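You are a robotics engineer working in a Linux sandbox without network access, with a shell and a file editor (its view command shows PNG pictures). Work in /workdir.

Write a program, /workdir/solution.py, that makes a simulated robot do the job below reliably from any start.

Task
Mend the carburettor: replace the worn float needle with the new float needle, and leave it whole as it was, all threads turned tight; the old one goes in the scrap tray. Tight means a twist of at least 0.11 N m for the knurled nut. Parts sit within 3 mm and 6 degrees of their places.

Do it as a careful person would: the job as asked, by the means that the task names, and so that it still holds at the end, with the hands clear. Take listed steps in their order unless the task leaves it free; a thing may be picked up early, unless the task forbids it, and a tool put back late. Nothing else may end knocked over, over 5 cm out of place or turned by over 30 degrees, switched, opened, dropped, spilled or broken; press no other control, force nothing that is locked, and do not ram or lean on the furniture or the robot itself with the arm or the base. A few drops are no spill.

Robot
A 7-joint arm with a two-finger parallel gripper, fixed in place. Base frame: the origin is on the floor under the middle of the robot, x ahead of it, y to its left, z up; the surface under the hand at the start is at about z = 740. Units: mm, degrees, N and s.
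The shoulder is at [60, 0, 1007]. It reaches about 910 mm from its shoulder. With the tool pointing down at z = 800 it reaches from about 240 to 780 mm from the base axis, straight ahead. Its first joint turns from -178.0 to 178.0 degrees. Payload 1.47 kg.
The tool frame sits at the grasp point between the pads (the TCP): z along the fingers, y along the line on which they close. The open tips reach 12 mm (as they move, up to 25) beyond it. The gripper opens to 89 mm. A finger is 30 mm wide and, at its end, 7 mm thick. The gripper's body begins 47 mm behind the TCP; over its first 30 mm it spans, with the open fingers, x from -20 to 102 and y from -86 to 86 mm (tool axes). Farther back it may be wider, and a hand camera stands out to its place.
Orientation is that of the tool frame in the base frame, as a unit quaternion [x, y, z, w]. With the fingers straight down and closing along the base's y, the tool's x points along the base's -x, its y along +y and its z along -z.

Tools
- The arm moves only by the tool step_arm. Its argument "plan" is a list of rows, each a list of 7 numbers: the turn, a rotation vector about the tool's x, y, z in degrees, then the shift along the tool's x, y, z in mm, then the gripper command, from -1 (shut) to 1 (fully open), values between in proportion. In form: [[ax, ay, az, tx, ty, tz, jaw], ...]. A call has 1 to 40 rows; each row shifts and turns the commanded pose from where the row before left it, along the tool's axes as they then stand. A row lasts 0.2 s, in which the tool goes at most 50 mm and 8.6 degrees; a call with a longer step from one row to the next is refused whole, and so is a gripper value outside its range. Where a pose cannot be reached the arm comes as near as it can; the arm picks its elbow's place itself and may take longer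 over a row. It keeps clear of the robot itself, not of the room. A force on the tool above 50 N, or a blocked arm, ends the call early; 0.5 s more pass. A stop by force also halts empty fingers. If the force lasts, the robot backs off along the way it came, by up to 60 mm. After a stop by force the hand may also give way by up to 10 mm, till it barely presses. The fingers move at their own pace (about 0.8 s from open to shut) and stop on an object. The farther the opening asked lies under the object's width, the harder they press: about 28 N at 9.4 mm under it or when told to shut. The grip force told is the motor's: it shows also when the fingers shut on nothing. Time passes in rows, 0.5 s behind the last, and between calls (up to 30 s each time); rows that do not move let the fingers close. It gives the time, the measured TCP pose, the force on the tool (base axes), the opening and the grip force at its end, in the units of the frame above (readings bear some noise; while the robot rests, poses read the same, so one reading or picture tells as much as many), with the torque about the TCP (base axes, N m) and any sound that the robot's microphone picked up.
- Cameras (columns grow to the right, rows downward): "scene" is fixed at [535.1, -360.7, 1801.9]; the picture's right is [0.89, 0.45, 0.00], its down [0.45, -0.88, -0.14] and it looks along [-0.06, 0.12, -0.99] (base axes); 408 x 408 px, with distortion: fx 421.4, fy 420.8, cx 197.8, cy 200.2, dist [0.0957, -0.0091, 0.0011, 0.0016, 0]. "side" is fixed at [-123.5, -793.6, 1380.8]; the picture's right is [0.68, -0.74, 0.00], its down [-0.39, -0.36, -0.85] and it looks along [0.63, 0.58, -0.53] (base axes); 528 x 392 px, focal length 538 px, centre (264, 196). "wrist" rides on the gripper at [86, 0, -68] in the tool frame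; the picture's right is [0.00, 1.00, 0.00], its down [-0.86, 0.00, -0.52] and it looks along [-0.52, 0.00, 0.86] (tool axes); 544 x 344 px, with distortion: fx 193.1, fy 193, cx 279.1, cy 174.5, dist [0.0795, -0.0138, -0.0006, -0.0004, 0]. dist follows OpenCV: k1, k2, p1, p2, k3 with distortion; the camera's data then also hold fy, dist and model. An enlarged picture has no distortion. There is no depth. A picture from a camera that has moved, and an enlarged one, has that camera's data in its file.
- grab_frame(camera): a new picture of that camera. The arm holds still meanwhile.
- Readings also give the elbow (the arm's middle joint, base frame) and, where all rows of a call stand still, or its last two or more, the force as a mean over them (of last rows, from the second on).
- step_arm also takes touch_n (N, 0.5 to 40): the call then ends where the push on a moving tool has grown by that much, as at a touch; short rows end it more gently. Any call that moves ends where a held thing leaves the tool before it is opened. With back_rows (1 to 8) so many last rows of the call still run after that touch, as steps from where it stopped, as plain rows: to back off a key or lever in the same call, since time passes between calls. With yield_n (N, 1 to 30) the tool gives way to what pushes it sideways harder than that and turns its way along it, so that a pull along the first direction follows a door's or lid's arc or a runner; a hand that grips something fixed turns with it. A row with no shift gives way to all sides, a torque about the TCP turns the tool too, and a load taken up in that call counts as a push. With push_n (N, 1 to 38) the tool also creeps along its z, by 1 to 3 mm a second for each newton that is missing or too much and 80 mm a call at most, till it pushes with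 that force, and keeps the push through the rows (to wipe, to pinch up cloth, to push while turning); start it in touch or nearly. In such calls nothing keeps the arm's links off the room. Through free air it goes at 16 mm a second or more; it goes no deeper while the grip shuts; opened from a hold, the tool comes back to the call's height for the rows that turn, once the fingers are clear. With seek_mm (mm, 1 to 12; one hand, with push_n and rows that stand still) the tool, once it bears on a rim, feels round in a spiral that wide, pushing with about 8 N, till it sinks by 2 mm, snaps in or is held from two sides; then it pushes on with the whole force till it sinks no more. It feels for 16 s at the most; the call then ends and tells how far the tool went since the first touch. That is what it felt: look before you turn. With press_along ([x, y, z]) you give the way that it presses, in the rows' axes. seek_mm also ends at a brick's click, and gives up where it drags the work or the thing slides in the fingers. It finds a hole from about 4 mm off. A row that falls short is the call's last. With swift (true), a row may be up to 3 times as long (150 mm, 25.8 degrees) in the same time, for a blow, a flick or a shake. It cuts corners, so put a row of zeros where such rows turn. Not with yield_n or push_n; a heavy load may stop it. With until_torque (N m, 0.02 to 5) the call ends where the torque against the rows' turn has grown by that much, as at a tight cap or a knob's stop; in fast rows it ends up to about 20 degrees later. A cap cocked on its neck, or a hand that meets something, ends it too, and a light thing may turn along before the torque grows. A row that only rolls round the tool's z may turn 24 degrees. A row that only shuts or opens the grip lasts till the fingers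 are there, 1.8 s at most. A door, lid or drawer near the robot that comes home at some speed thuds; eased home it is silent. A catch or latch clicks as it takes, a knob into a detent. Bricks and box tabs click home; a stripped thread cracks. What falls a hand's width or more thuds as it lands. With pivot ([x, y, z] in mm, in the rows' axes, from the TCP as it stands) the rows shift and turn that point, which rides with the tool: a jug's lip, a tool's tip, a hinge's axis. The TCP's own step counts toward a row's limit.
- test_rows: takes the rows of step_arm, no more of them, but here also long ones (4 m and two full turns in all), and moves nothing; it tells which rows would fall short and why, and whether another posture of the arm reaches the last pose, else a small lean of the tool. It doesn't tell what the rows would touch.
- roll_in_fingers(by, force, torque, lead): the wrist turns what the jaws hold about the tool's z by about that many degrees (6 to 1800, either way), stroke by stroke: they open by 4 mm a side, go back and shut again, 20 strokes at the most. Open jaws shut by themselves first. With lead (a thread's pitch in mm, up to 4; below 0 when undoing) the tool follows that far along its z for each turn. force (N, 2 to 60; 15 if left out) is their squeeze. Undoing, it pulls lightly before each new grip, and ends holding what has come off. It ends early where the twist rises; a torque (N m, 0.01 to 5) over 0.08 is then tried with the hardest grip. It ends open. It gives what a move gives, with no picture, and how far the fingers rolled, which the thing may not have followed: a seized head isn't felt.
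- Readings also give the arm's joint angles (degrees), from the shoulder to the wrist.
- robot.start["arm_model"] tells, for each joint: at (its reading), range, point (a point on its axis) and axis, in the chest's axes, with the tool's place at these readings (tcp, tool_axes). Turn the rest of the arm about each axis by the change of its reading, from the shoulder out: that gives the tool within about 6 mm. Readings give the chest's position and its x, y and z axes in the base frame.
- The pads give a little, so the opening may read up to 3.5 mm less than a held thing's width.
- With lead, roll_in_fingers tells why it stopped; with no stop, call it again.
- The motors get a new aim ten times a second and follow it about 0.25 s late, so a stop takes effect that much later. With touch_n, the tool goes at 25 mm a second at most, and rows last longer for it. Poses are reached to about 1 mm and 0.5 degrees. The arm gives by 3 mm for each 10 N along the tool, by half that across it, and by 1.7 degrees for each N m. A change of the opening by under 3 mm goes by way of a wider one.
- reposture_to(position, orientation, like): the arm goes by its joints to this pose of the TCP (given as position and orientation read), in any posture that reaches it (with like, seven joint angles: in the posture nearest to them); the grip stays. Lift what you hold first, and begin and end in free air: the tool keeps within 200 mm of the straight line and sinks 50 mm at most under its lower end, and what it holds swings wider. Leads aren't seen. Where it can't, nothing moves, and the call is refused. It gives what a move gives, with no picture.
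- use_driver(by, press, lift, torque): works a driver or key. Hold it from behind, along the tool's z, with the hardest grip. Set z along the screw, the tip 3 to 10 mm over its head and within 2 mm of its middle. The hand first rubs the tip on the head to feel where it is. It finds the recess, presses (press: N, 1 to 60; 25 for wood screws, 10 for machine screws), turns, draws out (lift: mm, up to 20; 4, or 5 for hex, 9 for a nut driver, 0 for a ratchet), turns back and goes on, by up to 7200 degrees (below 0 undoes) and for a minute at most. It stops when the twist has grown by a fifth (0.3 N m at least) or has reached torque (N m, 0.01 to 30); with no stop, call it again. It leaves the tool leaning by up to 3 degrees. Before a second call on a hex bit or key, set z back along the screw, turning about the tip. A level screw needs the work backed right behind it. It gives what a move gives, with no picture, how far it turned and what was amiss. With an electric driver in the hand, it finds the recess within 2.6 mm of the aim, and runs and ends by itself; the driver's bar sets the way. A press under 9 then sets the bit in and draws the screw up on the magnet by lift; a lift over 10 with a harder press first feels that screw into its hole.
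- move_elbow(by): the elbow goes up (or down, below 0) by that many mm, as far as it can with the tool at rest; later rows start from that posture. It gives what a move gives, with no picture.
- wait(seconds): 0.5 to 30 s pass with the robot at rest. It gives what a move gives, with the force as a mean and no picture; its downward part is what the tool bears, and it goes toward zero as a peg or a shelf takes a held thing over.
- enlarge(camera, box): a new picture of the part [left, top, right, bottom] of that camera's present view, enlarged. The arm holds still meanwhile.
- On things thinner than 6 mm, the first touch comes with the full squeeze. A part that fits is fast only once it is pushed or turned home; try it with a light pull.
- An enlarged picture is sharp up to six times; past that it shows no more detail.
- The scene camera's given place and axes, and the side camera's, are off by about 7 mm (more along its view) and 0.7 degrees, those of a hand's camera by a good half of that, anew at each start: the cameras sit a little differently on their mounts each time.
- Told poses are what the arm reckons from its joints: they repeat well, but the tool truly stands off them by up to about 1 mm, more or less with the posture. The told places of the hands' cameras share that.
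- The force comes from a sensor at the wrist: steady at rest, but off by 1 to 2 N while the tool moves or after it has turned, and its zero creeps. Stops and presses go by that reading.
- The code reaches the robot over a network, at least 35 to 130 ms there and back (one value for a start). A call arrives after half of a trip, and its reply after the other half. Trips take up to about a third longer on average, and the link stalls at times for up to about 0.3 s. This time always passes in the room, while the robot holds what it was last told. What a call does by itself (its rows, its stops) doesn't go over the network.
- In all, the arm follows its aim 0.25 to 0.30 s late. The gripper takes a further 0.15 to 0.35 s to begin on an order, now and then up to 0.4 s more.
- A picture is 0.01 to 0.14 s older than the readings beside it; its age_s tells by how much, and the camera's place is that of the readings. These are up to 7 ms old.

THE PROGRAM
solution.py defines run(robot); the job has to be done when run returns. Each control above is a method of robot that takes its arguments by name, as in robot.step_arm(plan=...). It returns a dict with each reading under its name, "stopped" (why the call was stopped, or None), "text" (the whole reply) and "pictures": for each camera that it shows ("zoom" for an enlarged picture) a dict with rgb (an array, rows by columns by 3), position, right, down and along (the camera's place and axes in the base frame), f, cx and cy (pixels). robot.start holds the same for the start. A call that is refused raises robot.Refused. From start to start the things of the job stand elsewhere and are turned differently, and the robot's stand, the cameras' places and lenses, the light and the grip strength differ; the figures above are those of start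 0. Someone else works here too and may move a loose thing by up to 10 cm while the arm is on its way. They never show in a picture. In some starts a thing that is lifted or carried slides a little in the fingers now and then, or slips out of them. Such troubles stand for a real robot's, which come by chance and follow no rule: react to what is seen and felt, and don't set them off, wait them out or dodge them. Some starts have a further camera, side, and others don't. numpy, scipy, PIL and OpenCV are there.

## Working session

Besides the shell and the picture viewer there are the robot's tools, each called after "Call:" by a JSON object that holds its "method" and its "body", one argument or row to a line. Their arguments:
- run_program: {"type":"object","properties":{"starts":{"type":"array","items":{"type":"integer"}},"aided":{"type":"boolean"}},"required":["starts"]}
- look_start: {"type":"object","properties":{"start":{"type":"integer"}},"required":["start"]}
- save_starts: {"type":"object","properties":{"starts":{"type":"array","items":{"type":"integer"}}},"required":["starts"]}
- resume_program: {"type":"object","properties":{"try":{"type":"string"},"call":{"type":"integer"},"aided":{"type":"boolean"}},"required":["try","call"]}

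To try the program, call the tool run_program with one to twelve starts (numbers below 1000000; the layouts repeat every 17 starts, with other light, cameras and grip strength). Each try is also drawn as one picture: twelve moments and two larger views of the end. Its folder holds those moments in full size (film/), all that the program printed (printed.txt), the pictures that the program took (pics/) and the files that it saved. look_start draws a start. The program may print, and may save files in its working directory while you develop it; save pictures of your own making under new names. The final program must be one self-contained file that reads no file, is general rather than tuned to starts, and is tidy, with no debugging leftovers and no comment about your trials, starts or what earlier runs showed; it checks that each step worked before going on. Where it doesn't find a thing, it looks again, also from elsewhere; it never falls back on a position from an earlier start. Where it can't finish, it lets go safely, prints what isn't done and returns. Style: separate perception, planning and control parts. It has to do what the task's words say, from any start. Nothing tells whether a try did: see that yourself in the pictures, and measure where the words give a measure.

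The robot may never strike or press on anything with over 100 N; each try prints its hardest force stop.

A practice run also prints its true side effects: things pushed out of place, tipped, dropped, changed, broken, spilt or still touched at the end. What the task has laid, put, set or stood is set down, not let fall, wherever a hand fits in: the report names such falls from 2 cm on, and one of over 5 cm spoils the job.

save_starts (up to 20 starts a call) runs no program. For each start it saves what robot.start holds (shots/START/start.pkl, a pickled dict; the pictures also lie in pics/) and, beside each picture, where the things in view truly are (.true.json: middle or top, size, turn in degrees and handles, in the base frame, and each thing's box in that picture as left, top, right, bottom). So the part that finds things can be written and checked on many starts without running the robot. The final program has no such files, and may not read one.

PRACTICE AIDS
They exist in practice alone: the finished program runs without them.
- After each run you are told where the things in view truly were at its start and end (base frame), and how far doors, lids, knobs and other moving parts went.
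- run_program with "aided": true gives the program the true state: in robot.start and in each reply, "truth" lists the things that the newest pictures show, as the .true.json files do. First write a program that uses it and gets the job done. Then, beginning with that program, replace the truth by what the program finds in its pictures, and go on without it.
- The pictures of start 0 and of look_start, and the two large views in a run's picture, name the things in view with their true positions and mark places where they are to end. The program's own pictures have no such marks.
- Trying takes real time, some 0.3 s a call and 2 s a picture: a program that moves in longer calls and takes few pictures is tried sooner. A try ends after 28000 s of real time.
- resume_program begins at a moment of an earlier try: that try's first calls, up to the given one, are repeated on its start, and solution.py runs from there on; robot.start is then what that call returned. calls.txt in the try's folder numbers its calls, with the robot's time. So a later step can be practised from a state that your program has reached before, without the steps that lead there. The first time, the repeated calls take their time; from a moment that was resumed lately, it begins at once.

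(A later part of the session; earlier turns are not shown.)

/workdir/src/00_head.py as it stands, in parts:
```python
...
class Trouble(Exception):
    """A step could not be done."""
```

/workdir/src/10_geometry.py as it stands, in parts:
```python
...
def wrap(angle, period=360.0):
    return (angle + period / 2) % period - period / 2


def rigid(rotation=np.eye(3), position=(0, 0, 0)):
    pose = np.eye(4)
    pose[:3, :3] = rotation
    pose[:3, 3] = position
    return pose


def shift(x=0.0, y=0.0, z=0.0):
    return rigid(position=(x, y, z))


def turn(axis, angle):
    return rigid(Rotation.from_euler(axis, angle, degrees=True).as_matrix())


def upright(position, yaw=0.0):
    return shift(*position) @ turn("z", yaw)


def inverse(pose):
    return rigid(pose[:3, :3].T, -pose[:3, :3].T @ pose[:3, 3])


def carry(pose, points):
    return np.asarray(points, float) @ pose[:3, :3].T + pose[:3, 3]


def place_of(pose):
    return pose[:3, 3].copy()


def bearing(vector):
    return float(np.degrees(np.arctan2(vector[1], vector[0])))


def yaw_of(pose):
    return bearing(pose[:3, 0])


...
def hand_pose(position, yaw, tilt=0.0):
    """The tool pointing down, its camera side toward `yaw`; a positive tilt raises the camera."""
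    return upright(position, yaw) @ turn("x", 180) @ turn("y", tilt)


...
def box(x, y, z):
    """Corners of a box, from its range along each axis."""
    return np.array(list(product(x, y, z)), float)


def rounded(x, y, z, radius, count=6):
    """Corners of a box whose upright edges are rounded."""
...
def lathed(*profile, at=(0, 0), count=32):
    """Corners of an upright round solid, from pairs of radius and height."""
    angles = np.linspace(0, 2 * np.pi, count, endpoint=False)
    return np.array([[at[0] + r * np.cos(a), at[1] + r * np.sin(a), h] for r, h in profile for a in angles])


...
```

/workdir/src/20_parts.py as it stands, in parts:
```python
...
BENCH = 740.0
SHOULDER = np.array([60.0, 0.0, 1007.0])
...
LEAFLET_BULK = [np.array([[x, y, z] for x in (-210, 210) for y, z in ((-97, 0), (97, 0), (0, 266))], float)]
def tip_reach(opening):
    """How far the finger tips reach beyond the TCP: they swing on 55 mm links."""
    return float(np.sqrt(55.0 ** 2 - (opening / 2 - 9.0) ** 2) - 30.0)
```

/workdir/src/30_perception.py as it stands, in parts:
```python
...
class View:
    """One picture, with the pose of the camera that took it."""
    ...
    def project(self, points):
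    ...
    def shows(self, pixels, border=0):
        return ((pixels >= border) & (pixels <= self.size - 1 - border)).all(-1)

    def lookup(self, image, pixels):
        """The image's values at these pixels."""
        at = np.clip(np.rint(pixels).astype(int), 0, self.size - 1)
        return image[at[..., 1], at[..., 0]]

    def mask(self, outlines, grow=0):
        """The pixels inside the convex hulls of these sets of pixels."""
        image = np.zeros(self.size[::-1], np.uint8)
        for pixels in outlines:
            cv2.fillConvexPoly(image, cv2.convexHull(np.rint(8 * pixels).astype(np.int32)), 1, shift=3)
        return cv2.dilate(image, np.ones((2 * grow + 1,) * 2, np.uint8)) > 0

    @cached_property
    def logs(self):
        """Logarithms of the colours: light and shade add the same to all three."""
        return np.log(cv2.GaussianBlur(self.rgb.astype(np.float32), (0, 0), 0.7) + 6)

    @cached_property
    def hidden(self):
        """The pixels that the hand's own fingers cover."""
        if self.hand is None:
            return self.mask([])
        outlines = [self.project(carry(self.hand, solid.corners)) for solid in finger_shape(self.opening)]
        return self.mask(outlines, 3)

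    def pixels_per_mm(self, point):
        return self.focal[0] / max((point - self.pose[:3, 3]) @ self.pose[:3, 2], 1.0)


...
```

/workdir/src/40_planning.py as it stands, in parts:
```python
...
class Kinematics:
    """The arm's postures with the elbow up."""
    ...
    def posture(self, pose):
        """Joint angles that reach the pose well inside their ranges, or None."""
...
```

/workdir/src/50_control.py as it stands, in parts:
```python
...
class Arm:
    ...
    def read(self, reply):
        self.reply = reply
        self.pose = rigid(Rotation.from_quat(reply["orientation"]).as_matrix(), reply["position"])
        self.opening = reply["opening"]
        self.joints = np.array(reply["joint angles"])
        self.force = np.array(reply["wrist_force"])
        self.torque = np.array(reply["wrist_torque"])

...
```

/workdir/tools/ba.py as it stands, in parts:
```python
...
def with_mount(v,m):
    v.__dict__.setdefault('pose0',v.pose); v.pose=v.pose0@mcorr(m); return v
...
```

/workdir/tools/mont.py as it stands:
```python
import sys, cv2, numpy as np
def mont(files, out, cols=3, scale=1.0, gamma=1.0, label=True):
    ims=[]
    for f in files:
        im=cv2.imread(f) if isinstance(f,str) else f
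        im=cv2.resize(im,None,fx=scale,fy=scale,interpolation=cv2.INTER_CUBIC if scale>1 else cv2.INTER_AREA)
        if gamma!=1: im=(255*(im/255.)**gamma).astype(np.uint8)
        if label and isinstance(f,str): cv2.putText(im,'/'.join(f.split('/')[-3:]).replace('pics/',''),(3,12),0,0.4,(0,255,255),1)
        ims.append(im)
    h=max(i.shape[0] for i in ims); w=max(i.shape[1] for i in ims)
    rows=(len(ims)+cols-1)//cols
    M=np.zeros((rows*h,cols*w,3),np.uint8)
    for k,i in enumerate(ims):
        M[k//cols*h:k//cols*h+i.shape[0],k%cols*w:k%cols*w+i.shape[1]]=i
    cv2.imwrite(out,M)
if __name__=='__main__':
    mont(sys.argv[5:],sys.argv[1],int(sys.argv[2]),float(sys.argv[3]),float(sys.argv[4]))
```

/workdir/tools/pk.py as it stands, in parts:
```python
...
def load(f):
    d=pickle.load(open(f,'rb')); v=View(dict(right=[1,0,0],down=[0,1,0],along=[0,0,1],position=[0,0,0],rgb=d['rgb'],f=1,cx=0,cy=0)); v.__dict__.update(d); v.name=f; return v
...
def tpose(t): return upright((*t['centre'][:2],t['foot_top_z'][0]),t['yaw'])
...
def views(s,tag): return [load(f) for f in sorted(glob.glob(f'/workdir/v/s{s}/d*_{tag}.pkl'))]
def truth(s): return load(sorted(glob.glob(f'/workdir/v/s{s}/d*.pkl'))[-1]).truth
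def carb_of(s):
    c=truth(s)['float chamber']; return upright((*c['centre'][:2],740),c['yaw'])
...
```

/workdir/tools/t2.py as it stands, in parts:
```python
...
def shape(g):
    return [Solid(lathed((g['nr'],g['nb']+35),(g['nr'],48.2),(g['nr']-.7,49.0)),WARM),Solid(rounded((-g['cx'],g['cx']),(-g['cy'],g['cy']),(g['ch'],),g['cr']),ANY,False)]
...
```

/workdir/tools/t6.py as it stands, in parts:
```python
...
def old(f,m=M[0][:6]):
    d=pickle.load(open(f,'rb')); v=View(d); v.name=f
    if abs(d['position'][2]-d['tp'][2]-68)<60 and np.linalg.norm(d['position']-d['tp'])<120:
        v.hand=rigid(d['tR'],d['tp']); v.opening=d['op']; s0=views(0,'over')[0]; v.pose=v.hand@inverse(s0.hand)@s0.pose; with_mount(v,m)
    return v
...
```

View /workdir/v/a.png

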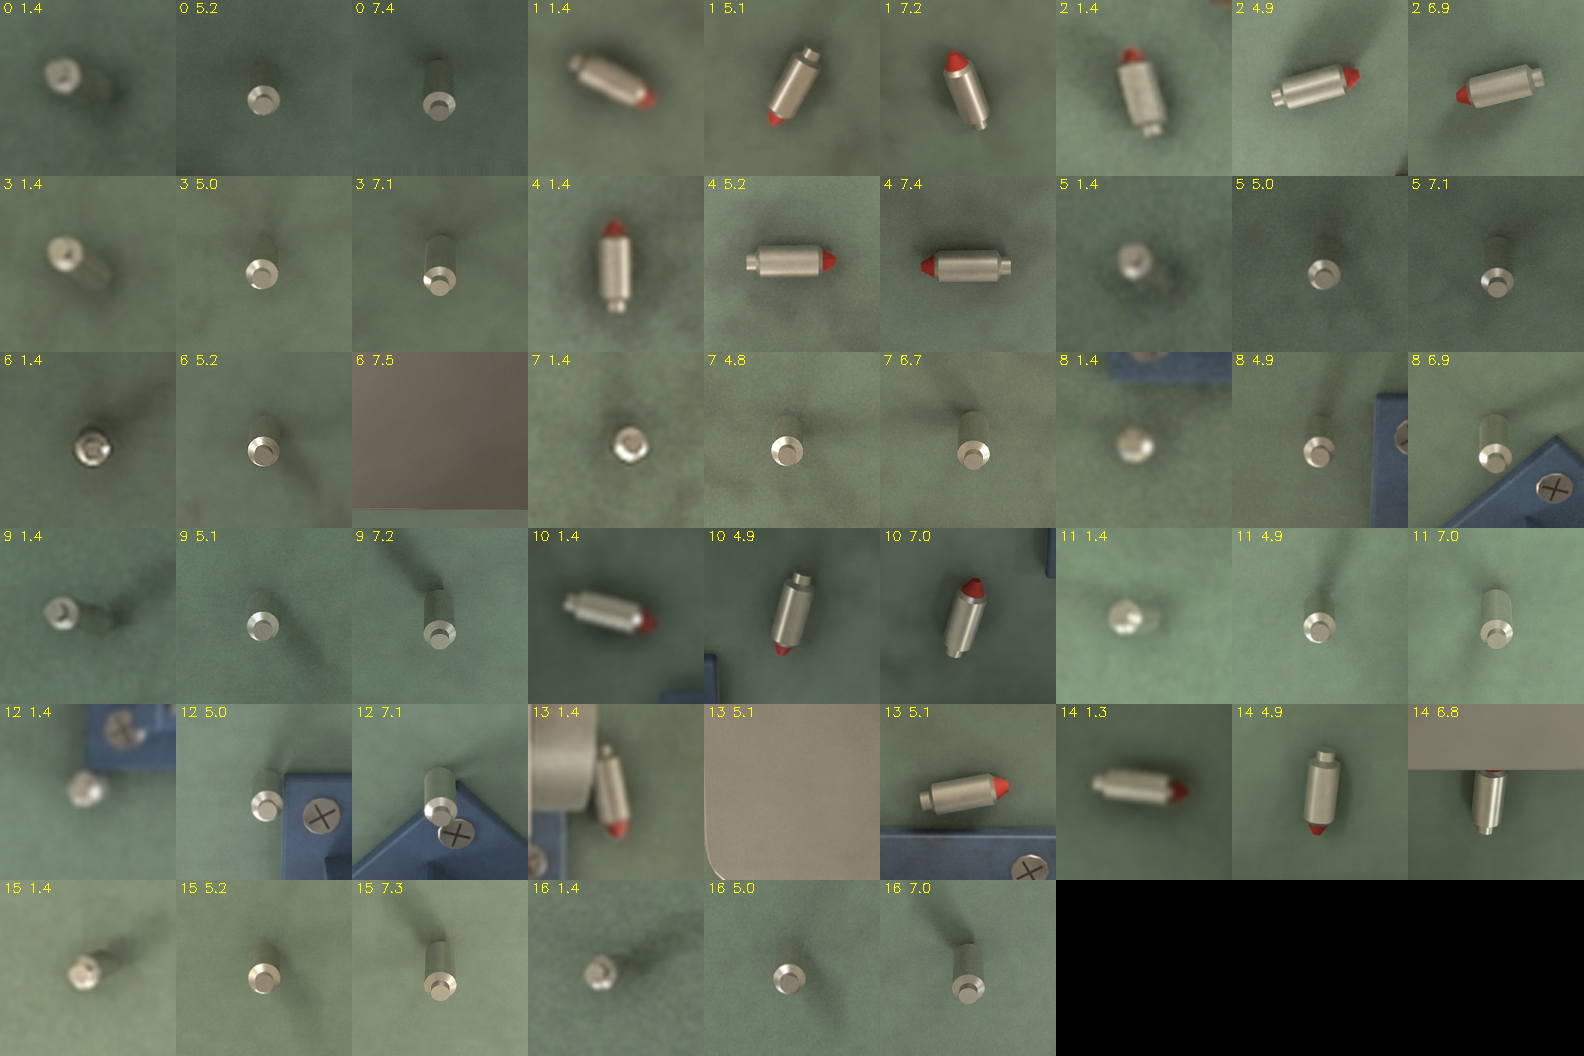

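```bash
cd /workdir
python3 - <<'EOF'
import re
p='/workdir/src/30_perception.py'
s=open(p).read()
s=s.replace('''    @cached_property
    def hidden(self):''','''    @cached_property
    def materials(self):
        """For each pixel, how much its tint looks like each material's; the bench gives the colour cast."""
        tints = self.logs[..., ::2] - self.logs[..., 1:2]
        sample, cast = tints[::4, ::4].reshape(-1, 2), np.array(BENCH_TINT)
        for radius in (0.12, 0.09, 0.07, 0.05):
            near = sample[np.linalg.norm(sample - cast, axis=1) < radius]
            cast = (near.sum(0) + 0.02 * len(sample) * cast) / (len(near) + 0.02 * len(sample))
        gaps = np.linalg.norm(tints[:, :, None] - cast - np.array(list(TINTS.values())), axis=3)
        weights = np.exp(-gaps / 0.03) + 1e-30
        return (weights / weights.sum(2, keepdims=True)).astype(np.float32)

    @cached_property
    def hidden(self):''')
open(p,'w').write(s)
EOF
cat > src/22_shapes.py <<'EOF'
# What the cameras look for: convex solids, each with a material and a cue.  A material's tint is the
# logarithm of red and of blue over green, less that of the bench.  A cue weighs the logarithms of red,
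# green and blue so that the sum is higher inside the solid's outline than outside; ANY takes every edge.
BENCH_TINT = (-0.15, -0.22)
TINTS = dict(bench=(0, 0), blue=(-0.02, 0.33), grey=(0.2, 0.06), brass=(0.4, -0.7), wood=(0.43, -0.17),
             red=(0.9, 0.1))
WARM, RED, BLUE = (5, 0, -5), (12, -12, 0), (-5, 0, 5)
DARK, LIGHT, ANY = (-1.5, -1.5, -1.5), (1.5, 1.5, 1.5), (0, 0, 0)
Solid = namedtuple("Solid", "corners cue material opaque", defaults=(None, True))


def moved(pose, solids):
    return [solid._replace(corners=carry(pose, solid.corners)) for solid in solids]


def mirrored(solids):
    return solids + [solid._replace(corners=solid.corners * (1, -1, 1)) for solid in solids]


NUT_SHAPE = [Solid(lathed((10.9, 4.2), (10.9, 13.2), (10.2, 14.0)), WARM, "brass")]
CHAMBER_TOP = [Solid(rounded((-35, 35), (-29, 29), (33.1,), 7), ANY, "grey", False)]
NEEDLE_SHAPE = [Solid(lathed((0.9, 0), (2.7, 2.8)), RED, "red"),
                Solid(lathed((2.7, 2.8), (3.5, 4.4), (3.5, 16.8), (2.0, 17.7)), RED, "grey"),
                Solid(lathed((2.0, 17.7), (2.0, 20.1)), RED, "grey")]
BLOCK_SHAPE = [Solid(box((-35, 35), (-28, 28), (0, 20)), RED, "wood")]
TRAY_SHAPE = [Solid(rounded((-55, 55), (-42.5, 42.5), (18, 25), 13), WARM, "brass")]
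BODY_SHAPE = [Solid(box((-74.5, 54.7), (-40, 40), (0, 6)), BLUE, "blue"),
              Solid(box((-55.3, -50.3), (-30, 30), (5, 66)), BLUE),
              Solid(box((-50, 52), (-18, 18), (32, 68)), None, "grey")]
CARB_SHAPE = BODY_SHAPE + moved(shift(z=72), CHAMBER_TOP) + moved(shift(z=107), NUT_SHAPE)


def finger_shape(opening, cue=None):
    half, tip = opening / 2, tip_reach(opening)

    def slab(width, inner, outer, start, end, radius):
        return rounded((-width, width), (tip - start, tip - end), (half + inner, half + outer), radius, 4)[:, [0, 2, 1]]

    return mirrored([Solid(slab(14.5, 0, 2.5, 33, 1.4, 2.2), cue), Solid(slab(16, 2, 6.9, 35, 0.7, 2.7), cue),
                     Solid(slab(8, 6, 13.9, 45, 10.7, 1), cue), Solid(slab(17, -2, 30, 70, 29, 1), None)])


EOF
cat > src/31_plan.py <<'EOF'
# ---- Searching the bench, seen from straight above ---------------------------------------------------

Match = namedtuple("Match", "pose score")


class Plan:
    """A square of the bench, with the materials that some views show over each of its cells."""

    def __init__(self, views, centre, radius, cell):
        ticks = np.arange(-radius, radius + cell / 2, cell)
        self.views, self.cell = views, cell
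        self.grid = np.stack(np.meshgrid(centre[0] + ticks, centre[1] + ticks), -1)
        self.levels = {}

    def points(self, height):
        return np.dstack([self.grid, np.full(self.grid.shape[:2], height)])

    def layer(self, material, height):
        """How much the cells look like the material at this height; zero where no view shows them."""
        height = round(height / self.cell) * self.cell
        if height not in self.levels:
            total, count = 0.0, 0
            for view in self.views:
                pixels = view.project(self.points(height))
                seen = (view.shows(pixels) & ~view.lookup(view.hidden, pixels))[..., None]
                total, count = total + seen * view.lookup(view.materials, pixels), count + seen
            self.levels[height] = (total / np.maximum(count, 1)).astype(np.float32)
        return self.levels[height][..., list(TINTS).index(material)]

    def stencil(self, outlines, half):
        """The cells round the origin that the outlines cover."""
        image = np.zeros((8 * half + 4,) * 2, np.uint8)
        for corners in outlines:
            cells = np.rint(8 * (4 * (corners[:, :2] / self.cell + half) + 1.5)).astype(np.int32)
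            cv2.fillConvexPoly(image, cv2.convexHull(cells), 255, shift=3)
        return cv2.resize(image, (2 * half + 1,) * 2, interpolation=cv2.INTER_AREA).astype(np.float32) / 255

    def mean_under(self, stencil, layer):
        return cv2.filter2D(layer, -1, stencil / stencil.sum(), borderType=cv2.BORDER_CONSTANT)

    def likeness(self, solids, floor):
        """For each cell, how much it looks as if the solids stood there, with free bench round them."""
        solids = sorted((solid for solid in solids if solid.material), key=lambda solid: -solid.corners[:, 2].max())
        extent = max(np.abs(solid.corners[:, :2]).max() for solid in solids)
        band = int(np.ceil(np.clip(extent / 3, 4, 14) / self.cell))
        half = int(extent / self.cell) + band + 2
        brush = cv2.getStructuringElement(cv2.MORPH_ELLIPSE, (2 * band + 1,) * 2)
        covered, scores = self.stencil([], half), []
        for material in dict.fromkeys(solid.material for solid in solids):
            own = [solid.corners for solid in solids if solid.material == material]
            inside = self.stencil(own, half)
            shown = inside * (1 - covered)
            if shown.sum() > 0.2 * inside.sum():
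                layer = self.layer(material, floor + own[0][:, 2].max())
                scores.append(self.mean_under(shown, layer)
                              - self.mean_under(cv2.dilate(inside, brush) - inside, layer))
            covered = np.maximum(covered, inside)
        free = self.mean_under(cv2.dilate(covered, brush) - covered, self.layer("bench", floor))
        return np.maximum(np.mean(scores, 0), 0) * (0.4 + 0.6 * free)

    def search(self, solids, attitudes, floor=BENCH, count=1, apart=25.0, allowed=True):
        """The places that look most like the solids in one of these attitudes, best first."""
        maps = np.array([self.likeness(moved(attitude, solids), floor) for attitude in attitudes])
        best, matches = maps.max(0) * allowed, []
        for _ in range(count):
            cell = np.unravel_index(best.argmax(), best.shape)
            attitude = attitudes[maps[:, cell[0], cell[1]].argmax()]
            matches.append(Match(shift(*self.grid[cell], floor) @ attitude, float(best[cell])))
            best = best * (np.linalg.norm(self.grid - self.grid[cell], axis=2) > apart)
        return matches


def all_round(rest=np.eye(4), step=15, span=360):
    return [turn("z", yaw) @ rest for yaw in np.arange(0, span, step)]


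EOF
cat > tools/t10.py <<'EOF'
from ba import *
import time
M=pickle.load(open('/workdir/v/mounts.pkl','rb'))
def err(p,T,per=360): return '(%5.1f %5.1f %4.0f)'%(*(p[:2,3]-T[:2,3]),wrap(yaw_of(p)-yaw_of(T),per))
for s in range(17):
    C=carb_of(s); t0=time.time()
    st=pickle.load(open(f'/workdir/shots/{s}/start.pkl','rb'))
    out='%2d'%s
    for cams in (['scene'],['wrist'],['side'],['scene','wrist','side']):
        vs=[View(st['pictures'][c]) for c in cams if c in st['pictures']]
        if not vs: out+=' '*34; continue
        for v in vs:
            if v.size[0]==544 and v.size[1]==344 and np.linalg.norm(v.pose[:3,3]-st['position'])<120: v.hand=rigid(Rotation.from_quat(st['orientation']).as_matrix(),st['position']); v.opening=st['opening']
        m=Plan(vs,(60,0),780,5).search(CARB_SHAPE,all_round(),count=2,apart=60)
        out+=' | %.2f %.2f %s'%(m[0].score,m[1].score,err(m[0].pose,C))
    print(out,'%.1fs'%(time.time()-t0))
EOF
python3 tools/t10.py
```

```text
 0 | 0.33 0.13 (-20.0  -5.0   -0) | 0.43 0.15 (  0.0   0.0   -0) | 0.41 0.18 (  0.0   0.0   15) | 0.28 0.13 (  0.0   0.0   -0) 6.3s
 1 | 0.40 0.14 (-13.0 -17.0    0) | 0.22 0.17 ( -3.0 -12.0   15) | 0.37 0.19 ( -3.0   8.0    0) | 0.25 0.11 (-13.0 -12.0    0) 6.0s
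 2 | 0.45 0.14 (-10.0   5.0   -0) | 0.36 0.17 (-10.0  -5.0   15) | 0.41 0.20 ( 10.0 -10.0   -0) | 0.22 0.16 ( -5.0  -5.0   15) 6.3s
 3 | 0.41 0.19 ( -3.0  -1.0    0) | 0.42 0.17 ( -3.0  -1.0    0) | 0.39 0.28 ( -3.0 -21.0    0) | 0.28 0.10 ( -3.0  -6.0    0) 6.3s
 4 | 0.56 0.14 (-10.0   0.0   -0) | 0.37 0.15 (  0.0   0.0   -0) | 0.42 0.21 (  0.0   0.0   -0) | 0.40 0.16 ( -5.0   0.0   -0) 6.3s
 5 | 0.55 0.14 ( 10.0   0.0   -0) | 0.40 0.16 (  0.0   0.0   -0) | 0.39 0.20 (  0.0 -15.0   -0) | 0.37 0.17 (  5.0  -5.0   -0) 6.1s
 6 | 0.46 0.17 (-13.0 -27.0    0) | 0.32 0.19 (  2.0  -2.0    0) | 0.40 0.17 ( -3.0  -2.0    0) | 0.26 0.12 (-18.0 -27.0    0) 4.5s
 7 | 0.28 0.15 (  7.0   8.0    0) | 0.37 0.15 ( -3.0  -7.0    0) | 0.35 0.19 ( -3.0  13.0    0) | 0.20 0.14 (  2.0   8.0    0) 6.3s
 8 | 0.39 0.13 (  2.0 -17.0    0) | 0.39 0.18 ( -3.0   3.0    0) | 0.35 0.19 (  2.0  13.0    0) | 0.22 0.13 ( -3.0   8.0   15) 6.1s
 9 | 0.41 0.13 (-15.0   5.0   -0) | 0.46 0.21 ( -5.0   5.0   -0) | 0.38 0.20 (  0.0   5.0   -0) | 0.35 0.16 ( -5.0   5.0   -0) 6.2s
10 | 0.43 0.14 ( -5.0 -20.0    0) | 0.42 0.16 (-10.0  -5.0    0) | 0.23 0.14 ( 10.0   0.0    0) | 0.20 0.10 ( -5.0 -10.0    0) 5.5s
11 | 0.42 0.15 (-10.0 -10.0   -0) | 0.40 0.14 (  0.0   5.0   -0) | 0.39 0.20 (  5.0   0.0   -0) | 0.25 0.20 (  0.0   0.0   15) 6.0s
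12 | 0.38 0.14 (-11.0  -7.0    0) | 0.36 0.15 ( -1.0   8.0    0) | 0.39 0.20 ( -6.0  -2.0    0) | 0.30 0.12 ( -6.0  -2.0    0) 5.1s
13 | 0.42 0.15 (-23.0  -2.0    0) | 0.46 0.16 (  7.0   8.0    0) | 0.39 0.21 (  2.0 -12.0    0) | 0.21 0.16 (-378.0 218.0  165) 5.7s
14 | 0.58 0.14 (  3.0  -2.0    0) | 0.40 0.15 ( -2.0 -12.0   15) | 0.43 0.15 ( -2.0   3.0    0) | 0.40 0.11 ( -2.0  -2.0    0) 5.9s
15 | 0.43 0.14 ( -5.0  10.0   -0) | 0.37 0.17 (-10.0   0.0   -0) | 0.46 0.21 (  5.0  10.0 -180) | 0.30 0.13 (  0.0  10.0   -0) 5.3s
16 | 0.59 0.12 ( -9.0   8.0    0) | 0.41 0.15 (  1.0  -2.0    0) | 0.39 0.19 ( -9.0  -7.0    0) | 0.32 0.12 ( -4.0  -2.0    0) 5.8s
```

```bash
cd /workdir && python3 - <<'EOF'
p='/workdir/src/31_plan.py'
s=open(p).read()
s=s.replace('''def all_round(''','''    def bench(self):
        """The bench as a strip: a pose on its middle line with y toward the wall, and its half width."""
        green = (self.layer("bench", BENCH) > 0.7).astype(np.uint8)
        cells = self.points(BENCH)[cv2.morphologyEx(green, cv2.MORPH_OPEN, np.ones((5, 5), np.uint8)) > 0]
        if not len(cells):
            raise Trouble("the bench is not to be seen")
        middle = cells.mean(0)
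        frames = [upright(middle, bearing(middle) + yaw) for yaw in np.arange(-180.0, 0.0)]
        spans = [np.percentile((cells - middle) @ frame[:3, 1], (0.2, 99.8)) for frame in frames]
        frame, span = min(zip(frames, spans), key=lambda pair: np.ptp(pair[1]))
        return frame @ shift(y=span.mean()), np.ptp(span) / 2

    def footprint(self, corners, attitudes, allowed):
        """Where a big thing stands of which only the near edges show: free bench ends at its outline."""
        half = int(np.linalg.norm(corners[:, :2], axis=1).max() / self.cell) + 5
        brush, free, maps = np.ones((7, 7), np.uint8), self.layer("bench", BENCH), []
        for attitude in attitudes:
            inside = self.stencil([carry(attitude, corners)], half)
            maps.append(self.mean_under(cv2.dilate(inside, brush) - inside, free) - self.mean_under(inside, free)
                        - self.mean_under(inside - cv2.erode(inside, brush), free))
        maps = np.array(maps) * allowed
        index, *cell = np.unravel_index(maps.argmax(), maps.shape)
        return Match(shift(*self.grid[tuple(cell)], BENCH) @ attitudes[index], float(maps.max()))


def all_round(''').replace("        return matches\n\n\n    def bench","        return matches\n\n    def bench")
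open(p,'w').write(s)
EOF
cat > tools/t11.py <<'EOF'
from ba import *
import time
M=pickle.load(open('/workdir/v/mounts.pkl','rb'))
def err(p,T,per=360): return '(%5.1f %5.1f %5.1f)'%(*(p[:2,3]-T[:2,3]),wrap(yaw_of(p)-yaw_of(T),per))
LYING=shift(z=3.5)@turn('y',90)@shift(z=-10)
for s in range(17):
    C=carb_of(s); t0=time.time(); T=truth(s)
    v=with_mount(views(s,'over')[0],M[s][:6]); out='%2d'%s
    P=Plan([v],v.pose[:2,3],600,4)
    B,hw=P.bench(); out+=' bench %s %.0f'%('%.0f %.0f'%(carry(inverse(C),place_of(B))[1],wrap(yaw_of(B)-yaw_of(C))),hw)
    on=np.abs(carry(inverse(B),P.points(BENCH))[...,1])
    m=P.footprint(LEAFLET_BULK[0],all_round(step=3,span=180),on<hw-60); L=tpose(T['carburettor leaflet']); out+=' leaf %.2f %s%s'%(m.score,err(m.pose,L,180),'G' if T['carburettor leaflet'].get('guess') else ' ')
    P=Plan([v],v.pose[:2,3],360,3)
    for sh,tp,per in ((CARB_SHAPE,C,360),(TRAY_SHAPE,tpose(T['scrap tray']),180),(BLOCK_SHAPE,tpose(T['needle block']),180)):
        m=P.search(sh,all_round(step=10,span=per),count=2,apart=70); out+=' | %.2f %.2f %s'%(m[0].score,m[1].score,err(m[0].pose,tp,per))
    t1=time.time()
    ts=[with_mount(v,M[s][:6]) for v in views(s,'tile')]
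    P=Plan(ts,C[:2,3],330,1); ms=P.search(NEEDLE_SHAPE,[np.eye(4)]+all_round(LYING,30),count=3)
    N=np.array(T['new float needle']['centre'])
    out+=' | '+' '.join('%.2f@%.0f'%(m.score,np.linalg.norm((carry(m.pose,(0,0,10))-N)[:2])) for m in ms)
    print(out,'%.1f %.1fs'%(t1-t0,time.time()-t1))
EOF
python3 tools/t11.py
```

```text
 0 bench 19 0 218 leaf 0.39 ( -1.5   2.5   0.0)  | 0.53 0.14 ( -0.5   0.5  -0.0) | 0.66 0.09 (  0.5   2.5   1.0) | 0.70 0.07 (  0.5  -1.5   0.0) | 0.86@1 0.46@493 0.44@303 3.0 3.8s
 1 bench 22 0 219 leaf 0.42 (  0.3   3.9   0.0)  | 0.50 0.14 (  0.3   2.9   5.0) | 0.66 0.13 ( -2.7   5.9  -5.0) | 0.72 0.06 (  1.3  -0.1  -5.0) | 0.53@8 0.42@313 0.41@203 2.9 3.6s
 2 bench 19 -0 217 leaf 0.37 (  1.1  -1.1   1.0)  | 0.53 0.15 (  0.1   0.9  -0.0) | 0.71 0.12 (  3.1   2.9   0.0) | 0.69 0.07 ( -1.9  -1.1   0.0) | 0.61@12 0.40@212 0.39@424 2.9 3.7s
 3 bench 19 -0 219 leaf 0.38 ( -1.2   1.3  -1.0)  | 0.50 0.13 ( -2.2   1.3   5.0) | 0.64 0.12 ( -0.2  -0.7  -2.0) | 0.72 0.07 (  1.8  -0.7  -5.0) | 0.83@1 0.45@577 0.40@475 2.8 3.4s
 4 bench 18 -0 216 leaf 0.41 ( -1.5  -0.1  -1.0)  | 0.52 0.15 ( -0.5   0.9  -0.0) | 0.69 0.12 (  2.5   2.9   0.0) | 0.70 0.06 (  0.5  -1.1 -10.0) | 0.62@1 0.55@453 0.55@275 3.0 3.0s
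 5 bench 18 -1 218 leaf 0.40 ( -0.9   0.9   0.0)  | 0.55 0.14 ( -1.9  -0.1  -0.0) | 0.69 0.12 (  1.1   1.9   0.0) | 0.71 0.07 ( -0.9  -2.1   0.0) | 0.83@4 0.44@330 0.40@457 2.6 3.6s
 6 bench 18 -0 219 leaf 0.43 (  1.9  -0.5   0.0)  | 0.53 0.14 ( -2.1  -2.5  -5.0) | 0.69 0.12 (  0.9   4.5   5.0) | 0.72 0.06 (  1.9  -5.5   5.0) | 0.78@1 0.45@169 0.42@279 2.7 2.9s
 7 bench 16 -0 218 leaf 0.45 (  1.8   1.2   1.0)  | 0.53 0.13 ( -2.2  -0.8   5.0) | 0.67 0.12 (  0.8  -1.8  -2.0) | 0.73 0.06 ( -1.2  -2.8  -5.0) | 0.72@1 0.59@282 0.55@408 3.1 3.4s
 8 bench 19 -0 218 leaf 0.39 ( -3.7  -0.4   0.0)  | 0.42 0.13 ( -2.7   1.6   5.0) | 0.62 0.09 ( -0.7  -0.4  -2.0) | 0.69 0.06 ( -1.7  -1.4  -5.0) | 0.74@0 0.40@161 0.36@265 2.7 3.5s
 9 bench 20 0 217 leaf 0.41 (  0.5   0.0   0.0)  | 0.54 0.15 ( -1.5   0.0  -0.0) | 0.71 0.12 (  1.5   5.0   0.0) | 0.71 0.07 ( -0.5  -2.0   0.0) | 0.87@1 0.43@384 0.41@425 2.3 2.6s
10 bench 19 0 218 leaf 0.41 (  0.2   2.6   0.0)  | 0.55 0.16 (  1.2  -0.4   0.0) | 0.70 0.10 ( -3.8   2.6   0.0) | 0.70 0.06 (  3.2  -2.4   0.0) | 0.51@7 0.41@217 0.41@338 2.5 3.5s
11 bench 19 0 219 leaf 0.38 ( -2.3   1.2  -1.0)  | 0.55 0.14 ( -1.3   1.2  -0.0) | 0.69 0.13 (  1.7   6.2   0.0) | 0.71 0.06 ( -0.3  -0.8   0.0) | 0.78@0 0.42@277 0.39@360 2.9 3.6s
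12 bench 21 0 218 leaf 0.42 ( -1.9   0.1   0.0)  | 0.49 0.13 ( -0.9   0.1   5.0) | 0.63 0.12 (  3.1   3.1  -5.0) | 0.72 0.07 (  0.1  -0.9  -5.0) | 0.61@1 0.40@281 0.39@330 3.0 3.5s
13 bench 19 -0 219 leaf 0.39 ( -2.4   0.2   1.0)  | 0.52 0.15 ( -0.4  -0.8  -5.0) | 0.70 0.12 ( -3.4   5.2  -5.0) | 0.72 0.06 (  0.6  -0.8  -5.0) | 0.63@253 0.56@247 0.55@254 3.0 3.2s
14 bench 21 -0 219 leaf 0.41 (  0.8   4.2   1.0)  | 0.52 0.14 (  0.8   1.2   5.0) | 0.69 0.12 (  0.8   5.2  -5.0) | 0.73 0.06 (  1.8   1.2  -5.0) | 0.59@1 0.42@204 0.40@230 2.6 2.9s
15 bench 19 -0 216 leaf 0.36 (  1.6  -2.2  -1.0)  | 0.56 0.15 (  0.6  -1.2  -0.0) | 0.71 0.12 (  3.6   3.8   0.0) | 0.69 0.07 (  1.6  -3.2 -10.0) | 0.78@3 0.46@232 0.42@262 3.1 4.1s
16 bench 18 -1 218 leaf 0.43 ( -2.6  -3.0  -1.0)  | 0.52 0.13 ( -3.6  -2.0  -5.0) | 0.66 0.12 (  0.4  -4.0  -3.0) | 0.72 0.07 (  0.4  -2.0  -5.0) | 0.81@1 0.52@392 0.49@368 3.5 3.5s
```

```bash
cd /workdir && ls runs/008_start0/*.pkl runs/010_start0/*.pkl runs/011_start0/*.pkl | tr '\n' ' '; cat > tools/t12.py <<'EOF'
from t6 import *
fs=['runs/008_start0/d%02d_z.pkl'%i for i in (3,6,9,13,16,17)]+sorted(glob.glob('runs/010_start0/d*_z.pkl'))[:8]+sorted(glob.glob('runs/011_start0/d*_z.pkl'))[:6]
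import os
mont([bgr(old(f)) for f in fs if os.path.exists(f)],'v/a.png',4,0.75)
EOF
python3 tools/t12.py
```

```text
runs/008_start0/d00_z.pkl runs/008_start0/d01_z.pkl runs/008_start0/d02_z.pkl runs/008_start0/d03_z.pkl runs/008_start0/d04_z.pkl runs/008_start0/d05_z.pkl runs/008_start0/d06_z.pkl runs/008_start0/d07_z.pkl runs/008_start0/d08_z.pkl runs/008_start0/d09_z.pkl runs/008_start0/d10_z.pkl runs/008_start0/d11_z.pkl runs/008_start0/d12_z.pkl runs/008_start0/d13_z.pkl runs/008_start0/d14_z.pkl runs/008_start0/d15_z.pkl runs/008_start0/d16_z.pkl runs/008_start0/d17_z.pkl runs/010_start0/d00_z.pkl runs/010_start0/d01_z.pkl runs/010_start0/d02_z.pkl runs/010_start0/d03_z.pkl runs/010_start0/d04_z.pkl runs/010_start0/d05_z.pkl runs/010_start0/d06_z.pkl runs/010_start0/d07_z.pkl runs/010_start0/d08_z.pkl runs/010_start0/d09_z.pkl runs/010_start0/d10_z.pkl runs/010_start0/d11_z.pkl runs/010_start0/d12_z.pkl runs/010_start0/d13_z.pkl runs/010_start0/d14_z.pkl runs/010_start0/d15_z.pkl runs/010_start0/d16_z.pkl runs/010_start0/d17_z.pkl runs/011_start0/d00_z.pkl runs/011_start0/d01_z.pkl runs/011_start0/d02_z.pkl runs/011_start0/d03_z.pkl runs/011_start0/d04_z.pkl runs/011_start0/d05_z.pkl runs/011_start0/d06_z.pkl runs/011_start0/d07_z.pkl runs/011_start0/d08_z.pkl runs/011_start0/d09_z.pkl runs/011_start0/d10_z.pkl runs/011_start0/d11_z.pkl runs/011_start0/d12_z.pkl runs/011_start0/d13_z.pkl runs/011_start0/d14_z.pkl 
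```

View /workdir/v/a.png

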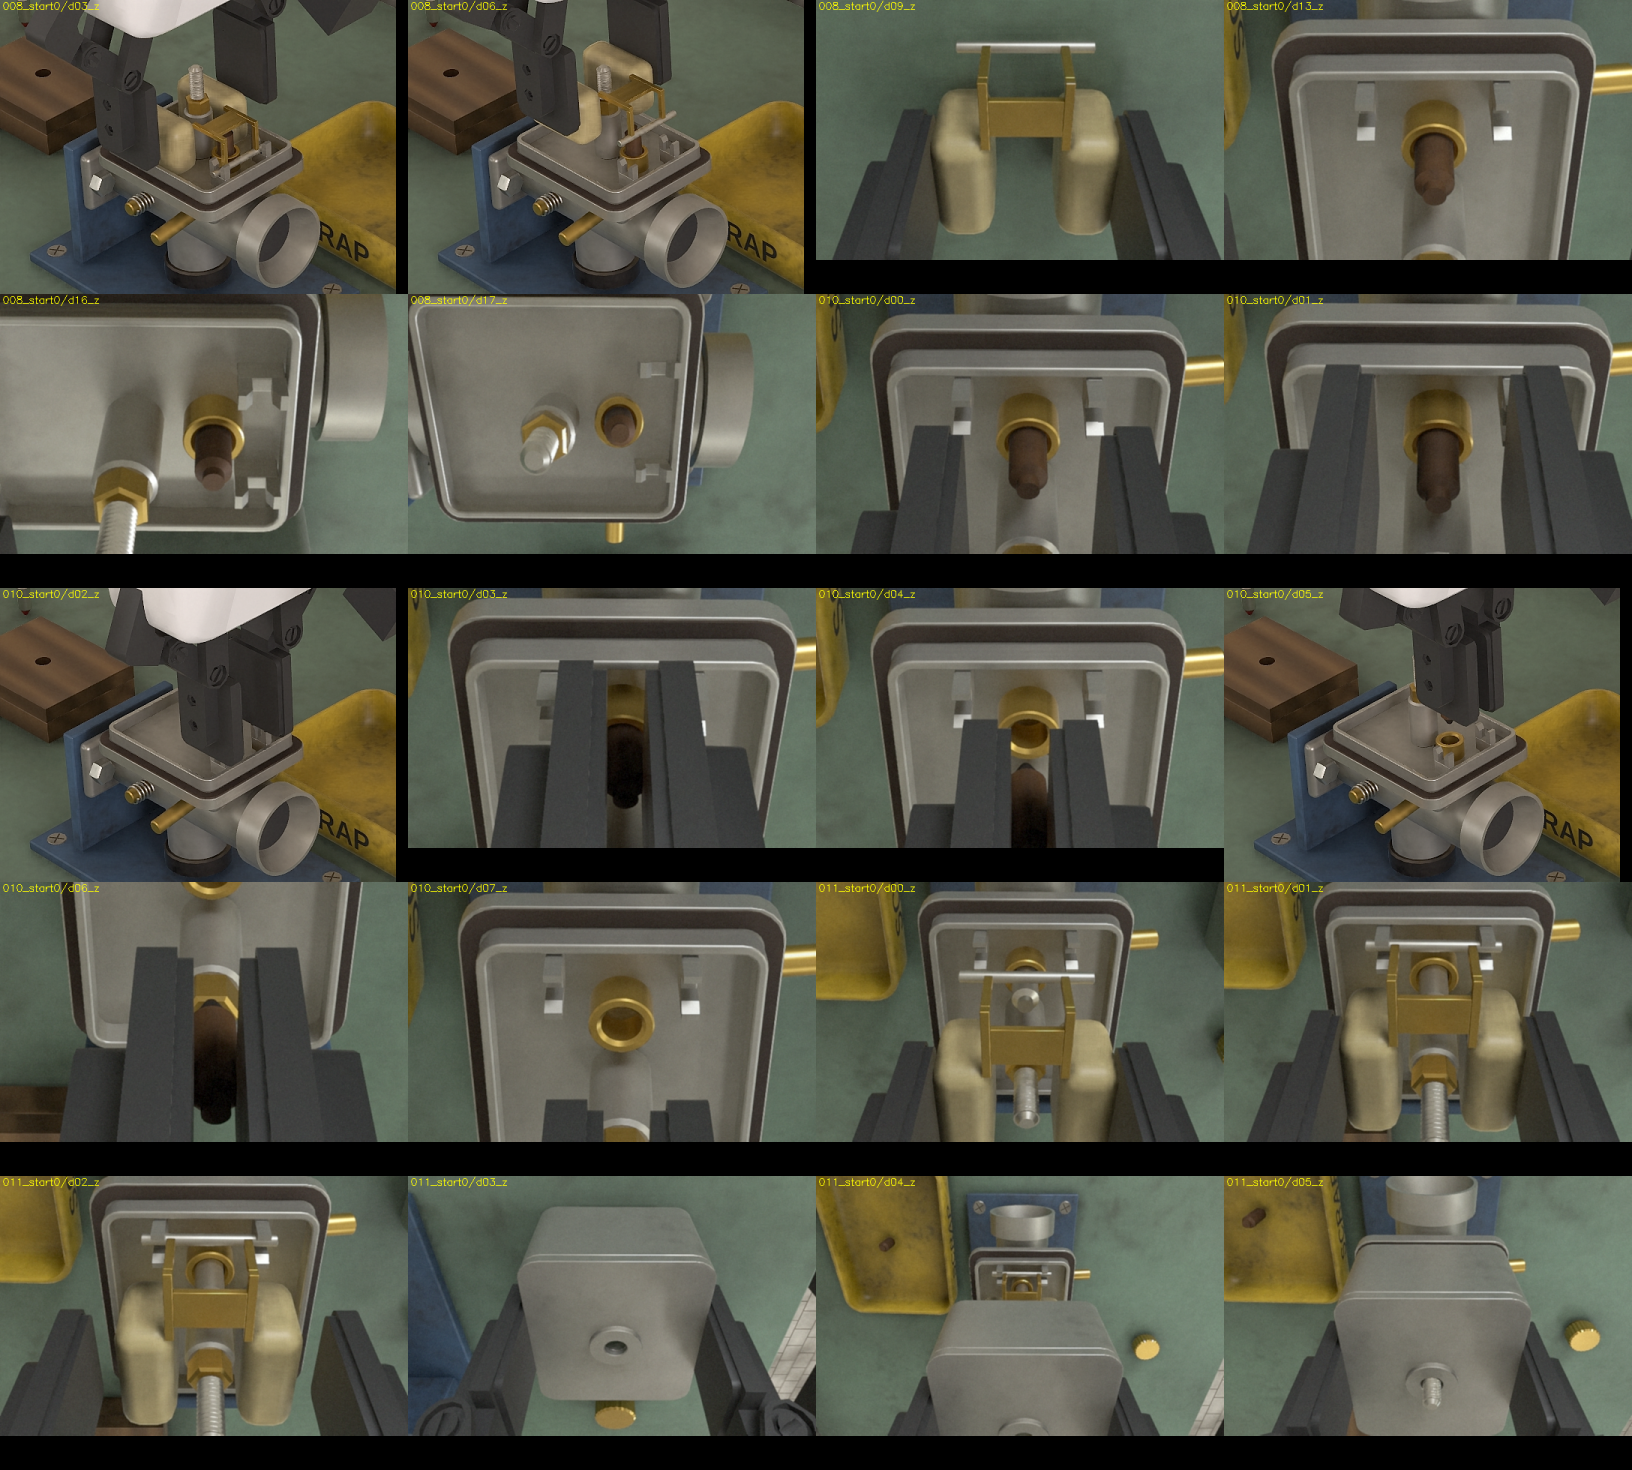

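```bash
cd /workdir && cat > tools/t13.py <<'EOF'
from pk import *
for s in range(17):
    C=carb_of(s); st=pickle.load(open(f'/workdir/shots/{s}/start.pkl','rb')); K=Kinematics(st)
    out='%2d r=%.0f rel az %.0f'%(s,np.linalg.norm(C[:2,3]-SHOULDER[:2]),wrap(bearing(place_of(C)-SHOULDER)-yaw_of(C)))
    for dy in (-30,0,30):
        H=hand_pose(carry(C@turn('z',dy),(-45,0,130)),yaw_of(C)+dy,90); j=K.posture(H)
        out+='  '+(str(np.round(j).astype(int)) if j is not None else 'none')
    print(out)
print(K.limits)
EOF
python3 tools/t13.py
```

```text
 0 r=417 rel az 71  [ 15  49   0  93 -52 116 151]  [ 23  32   0 126 -69  98 159]  none
 1 r=514 rel az 85  none  [ 73  50   0  92 -67 107 145]  [ 75  31   0 127 -90  90 158]
 2 r=404 rel az 78  [ 20  51   0  88 -48 120 152]  [ 29  34   0 121 -63 102 158]  none
 3 r=501 rel az 67  [ 53  58   0  77 -61 116 142]  [ 58  37   0 116 -78  96 154]  none
 4 r=404 rel az 78  [ 20  51   0  88 -48 120 152]  [ 29  34   0 121 -63 102 158]  none
 5 r=391 rel az 62  [ 10  41   0 109 -54 109 156]  [ 18  25   0 139 -72  95 164]  none
 6 r=521 rel az 80  [ 62  79   0  40 -63 130 129]  [ 68  47   0  98 -71 103 147]  [ 68  29   0 132 -96  88 161]
 7 r=472 rel az 79  [ 63  63   0  67 -54 124 142]  [ 70  41   0 109 -68 102 152]  [ 72  24   0 140 -93  89 164]
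 8 r=521 rel az 80  [ 62  79   0  39 -63 130 129]  [ 68  47   0  98 -71 103 147]  [ 68  29   0 132 -96  88 161]
 9 r=417 rel az 56  [  4  40   0 111 -59 106 155]  none  none
10 r=520 rel az 76  [104  72   0  52 -61 126 133]  [110  44   0 103 -73 101 149]  [ 109   27    0  135 -101   87  162]
11 r=460 rel az 59  [  4  46   0  98 -61 109 150]  [  9  29   0 132 -82  93 161]  none
12 r=497 rel az 56  [-45  49   0  94 -66 107 147]  [-43  30   0 129 -88  91 159]  none
13 r=514 rel az 85  none  [ 73  50   0  92 -67 107 145]  [ 75  31   0 127 -90  90 159]
14 r=464 rel az 85  [ 67  68   0  59 -52 130 141]  [ 75  44   0 103 -64 106 151]  [ 79  27   0 136 -86  91 162]
15 r=391 rel az 62  [ 10  41   0 109 -54 109 156]  [ 18  25   0 139 -72  95 165]  none
16 r=581 rel az 76  none  [ 61  51   0  90 -77 100 142]  [  59   32    0  125 -105   84  158]
[[-175.  175.]
 [-116.  118.]
 [-175.  175.]
 [  -3.  181.]
 [-175.  175.]
 [ -95.  178.]
 [-175.  175.]]
```

```bash
cd /workdir && cat > tools/t14.py <<'EOF'
from t6 import *
def probe(f,pts):
    v=old(f); t=v.logs[...,::2]-v.logs[...,1:2]
    s=t[::4,::4].reshape(-1,2); c=np.array(BENCH_TINT)
    for r in (.12,.09,.07,.05): n=s[np.linalg.norm(s-c,axis=1)<r]; c=(n.sum(0)+.02*len(s)*c)/(len(n)+.02*len(s))
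    for name,(x,y) in pts: x,y=int(x/.75),int(y/.75); print(f,name,t[y-2:y+3,x-2:x+3].mean((0,1))-c,v.logs[y,x].mean())
probe('runs/008_start0/d09_z.pkl',[('cream',(148,190)),('cream',(270,190)),('cream side',(135,115)),('plate',(210,120))])
probe('runs/008_start0/d13_z.pkl',[('worn',(210,165)),('worn top',(210,197)),('gasket',(210,45))])
probe('runs/011_start0/d05_z.pkl',[('worn',(30,41)),('tray',(80,80)),('nut',(360,163))])
fs=sorted(glob.glob('runs/010_start0/d*_z.pkl'))[8:]+sorted(glob.glob('runs/011_start0/d*_z.pkl'))[6:12]
mont([bgr(old(f)) for f in fs],'v/a.png',4,0.75)
EOF
python3 tools/t14.py
```

```text
runs/008_start0/d09_z.pkl cream [ 0.26 -0.18] 4.541428
runs/008_start0/d09_z.pkl cream [ 0.27 -0.19] 4.4666557
runs/008_start0/d09_z.pkl cream side [ 0.27 -0.19] 4.7173944
runs/008_start0/d09_z.pkl plate [ 0.41 -0.64] 4.2196107
runs/008_start0/d13_z.pkl worn [ 0.49 -0.2 ] 3.9014652
runs/008_start0/d13_z.pkl worn top [ 0.45 -0.12] 3.7513874
runs/008_start0/d13_z.pkl gasket [0.31 0.02] 3.6354742
runs/011_start0/d05_z.pkl worn [ 0.51 -0.23] 3.6329849
runs/011_start0/d05_z.pkl tray [ 0.38 -0.82] 4.2801175
runs/011_start0/d05_z.pkl nut [ 0.35 -0.49] 5.0544353
```

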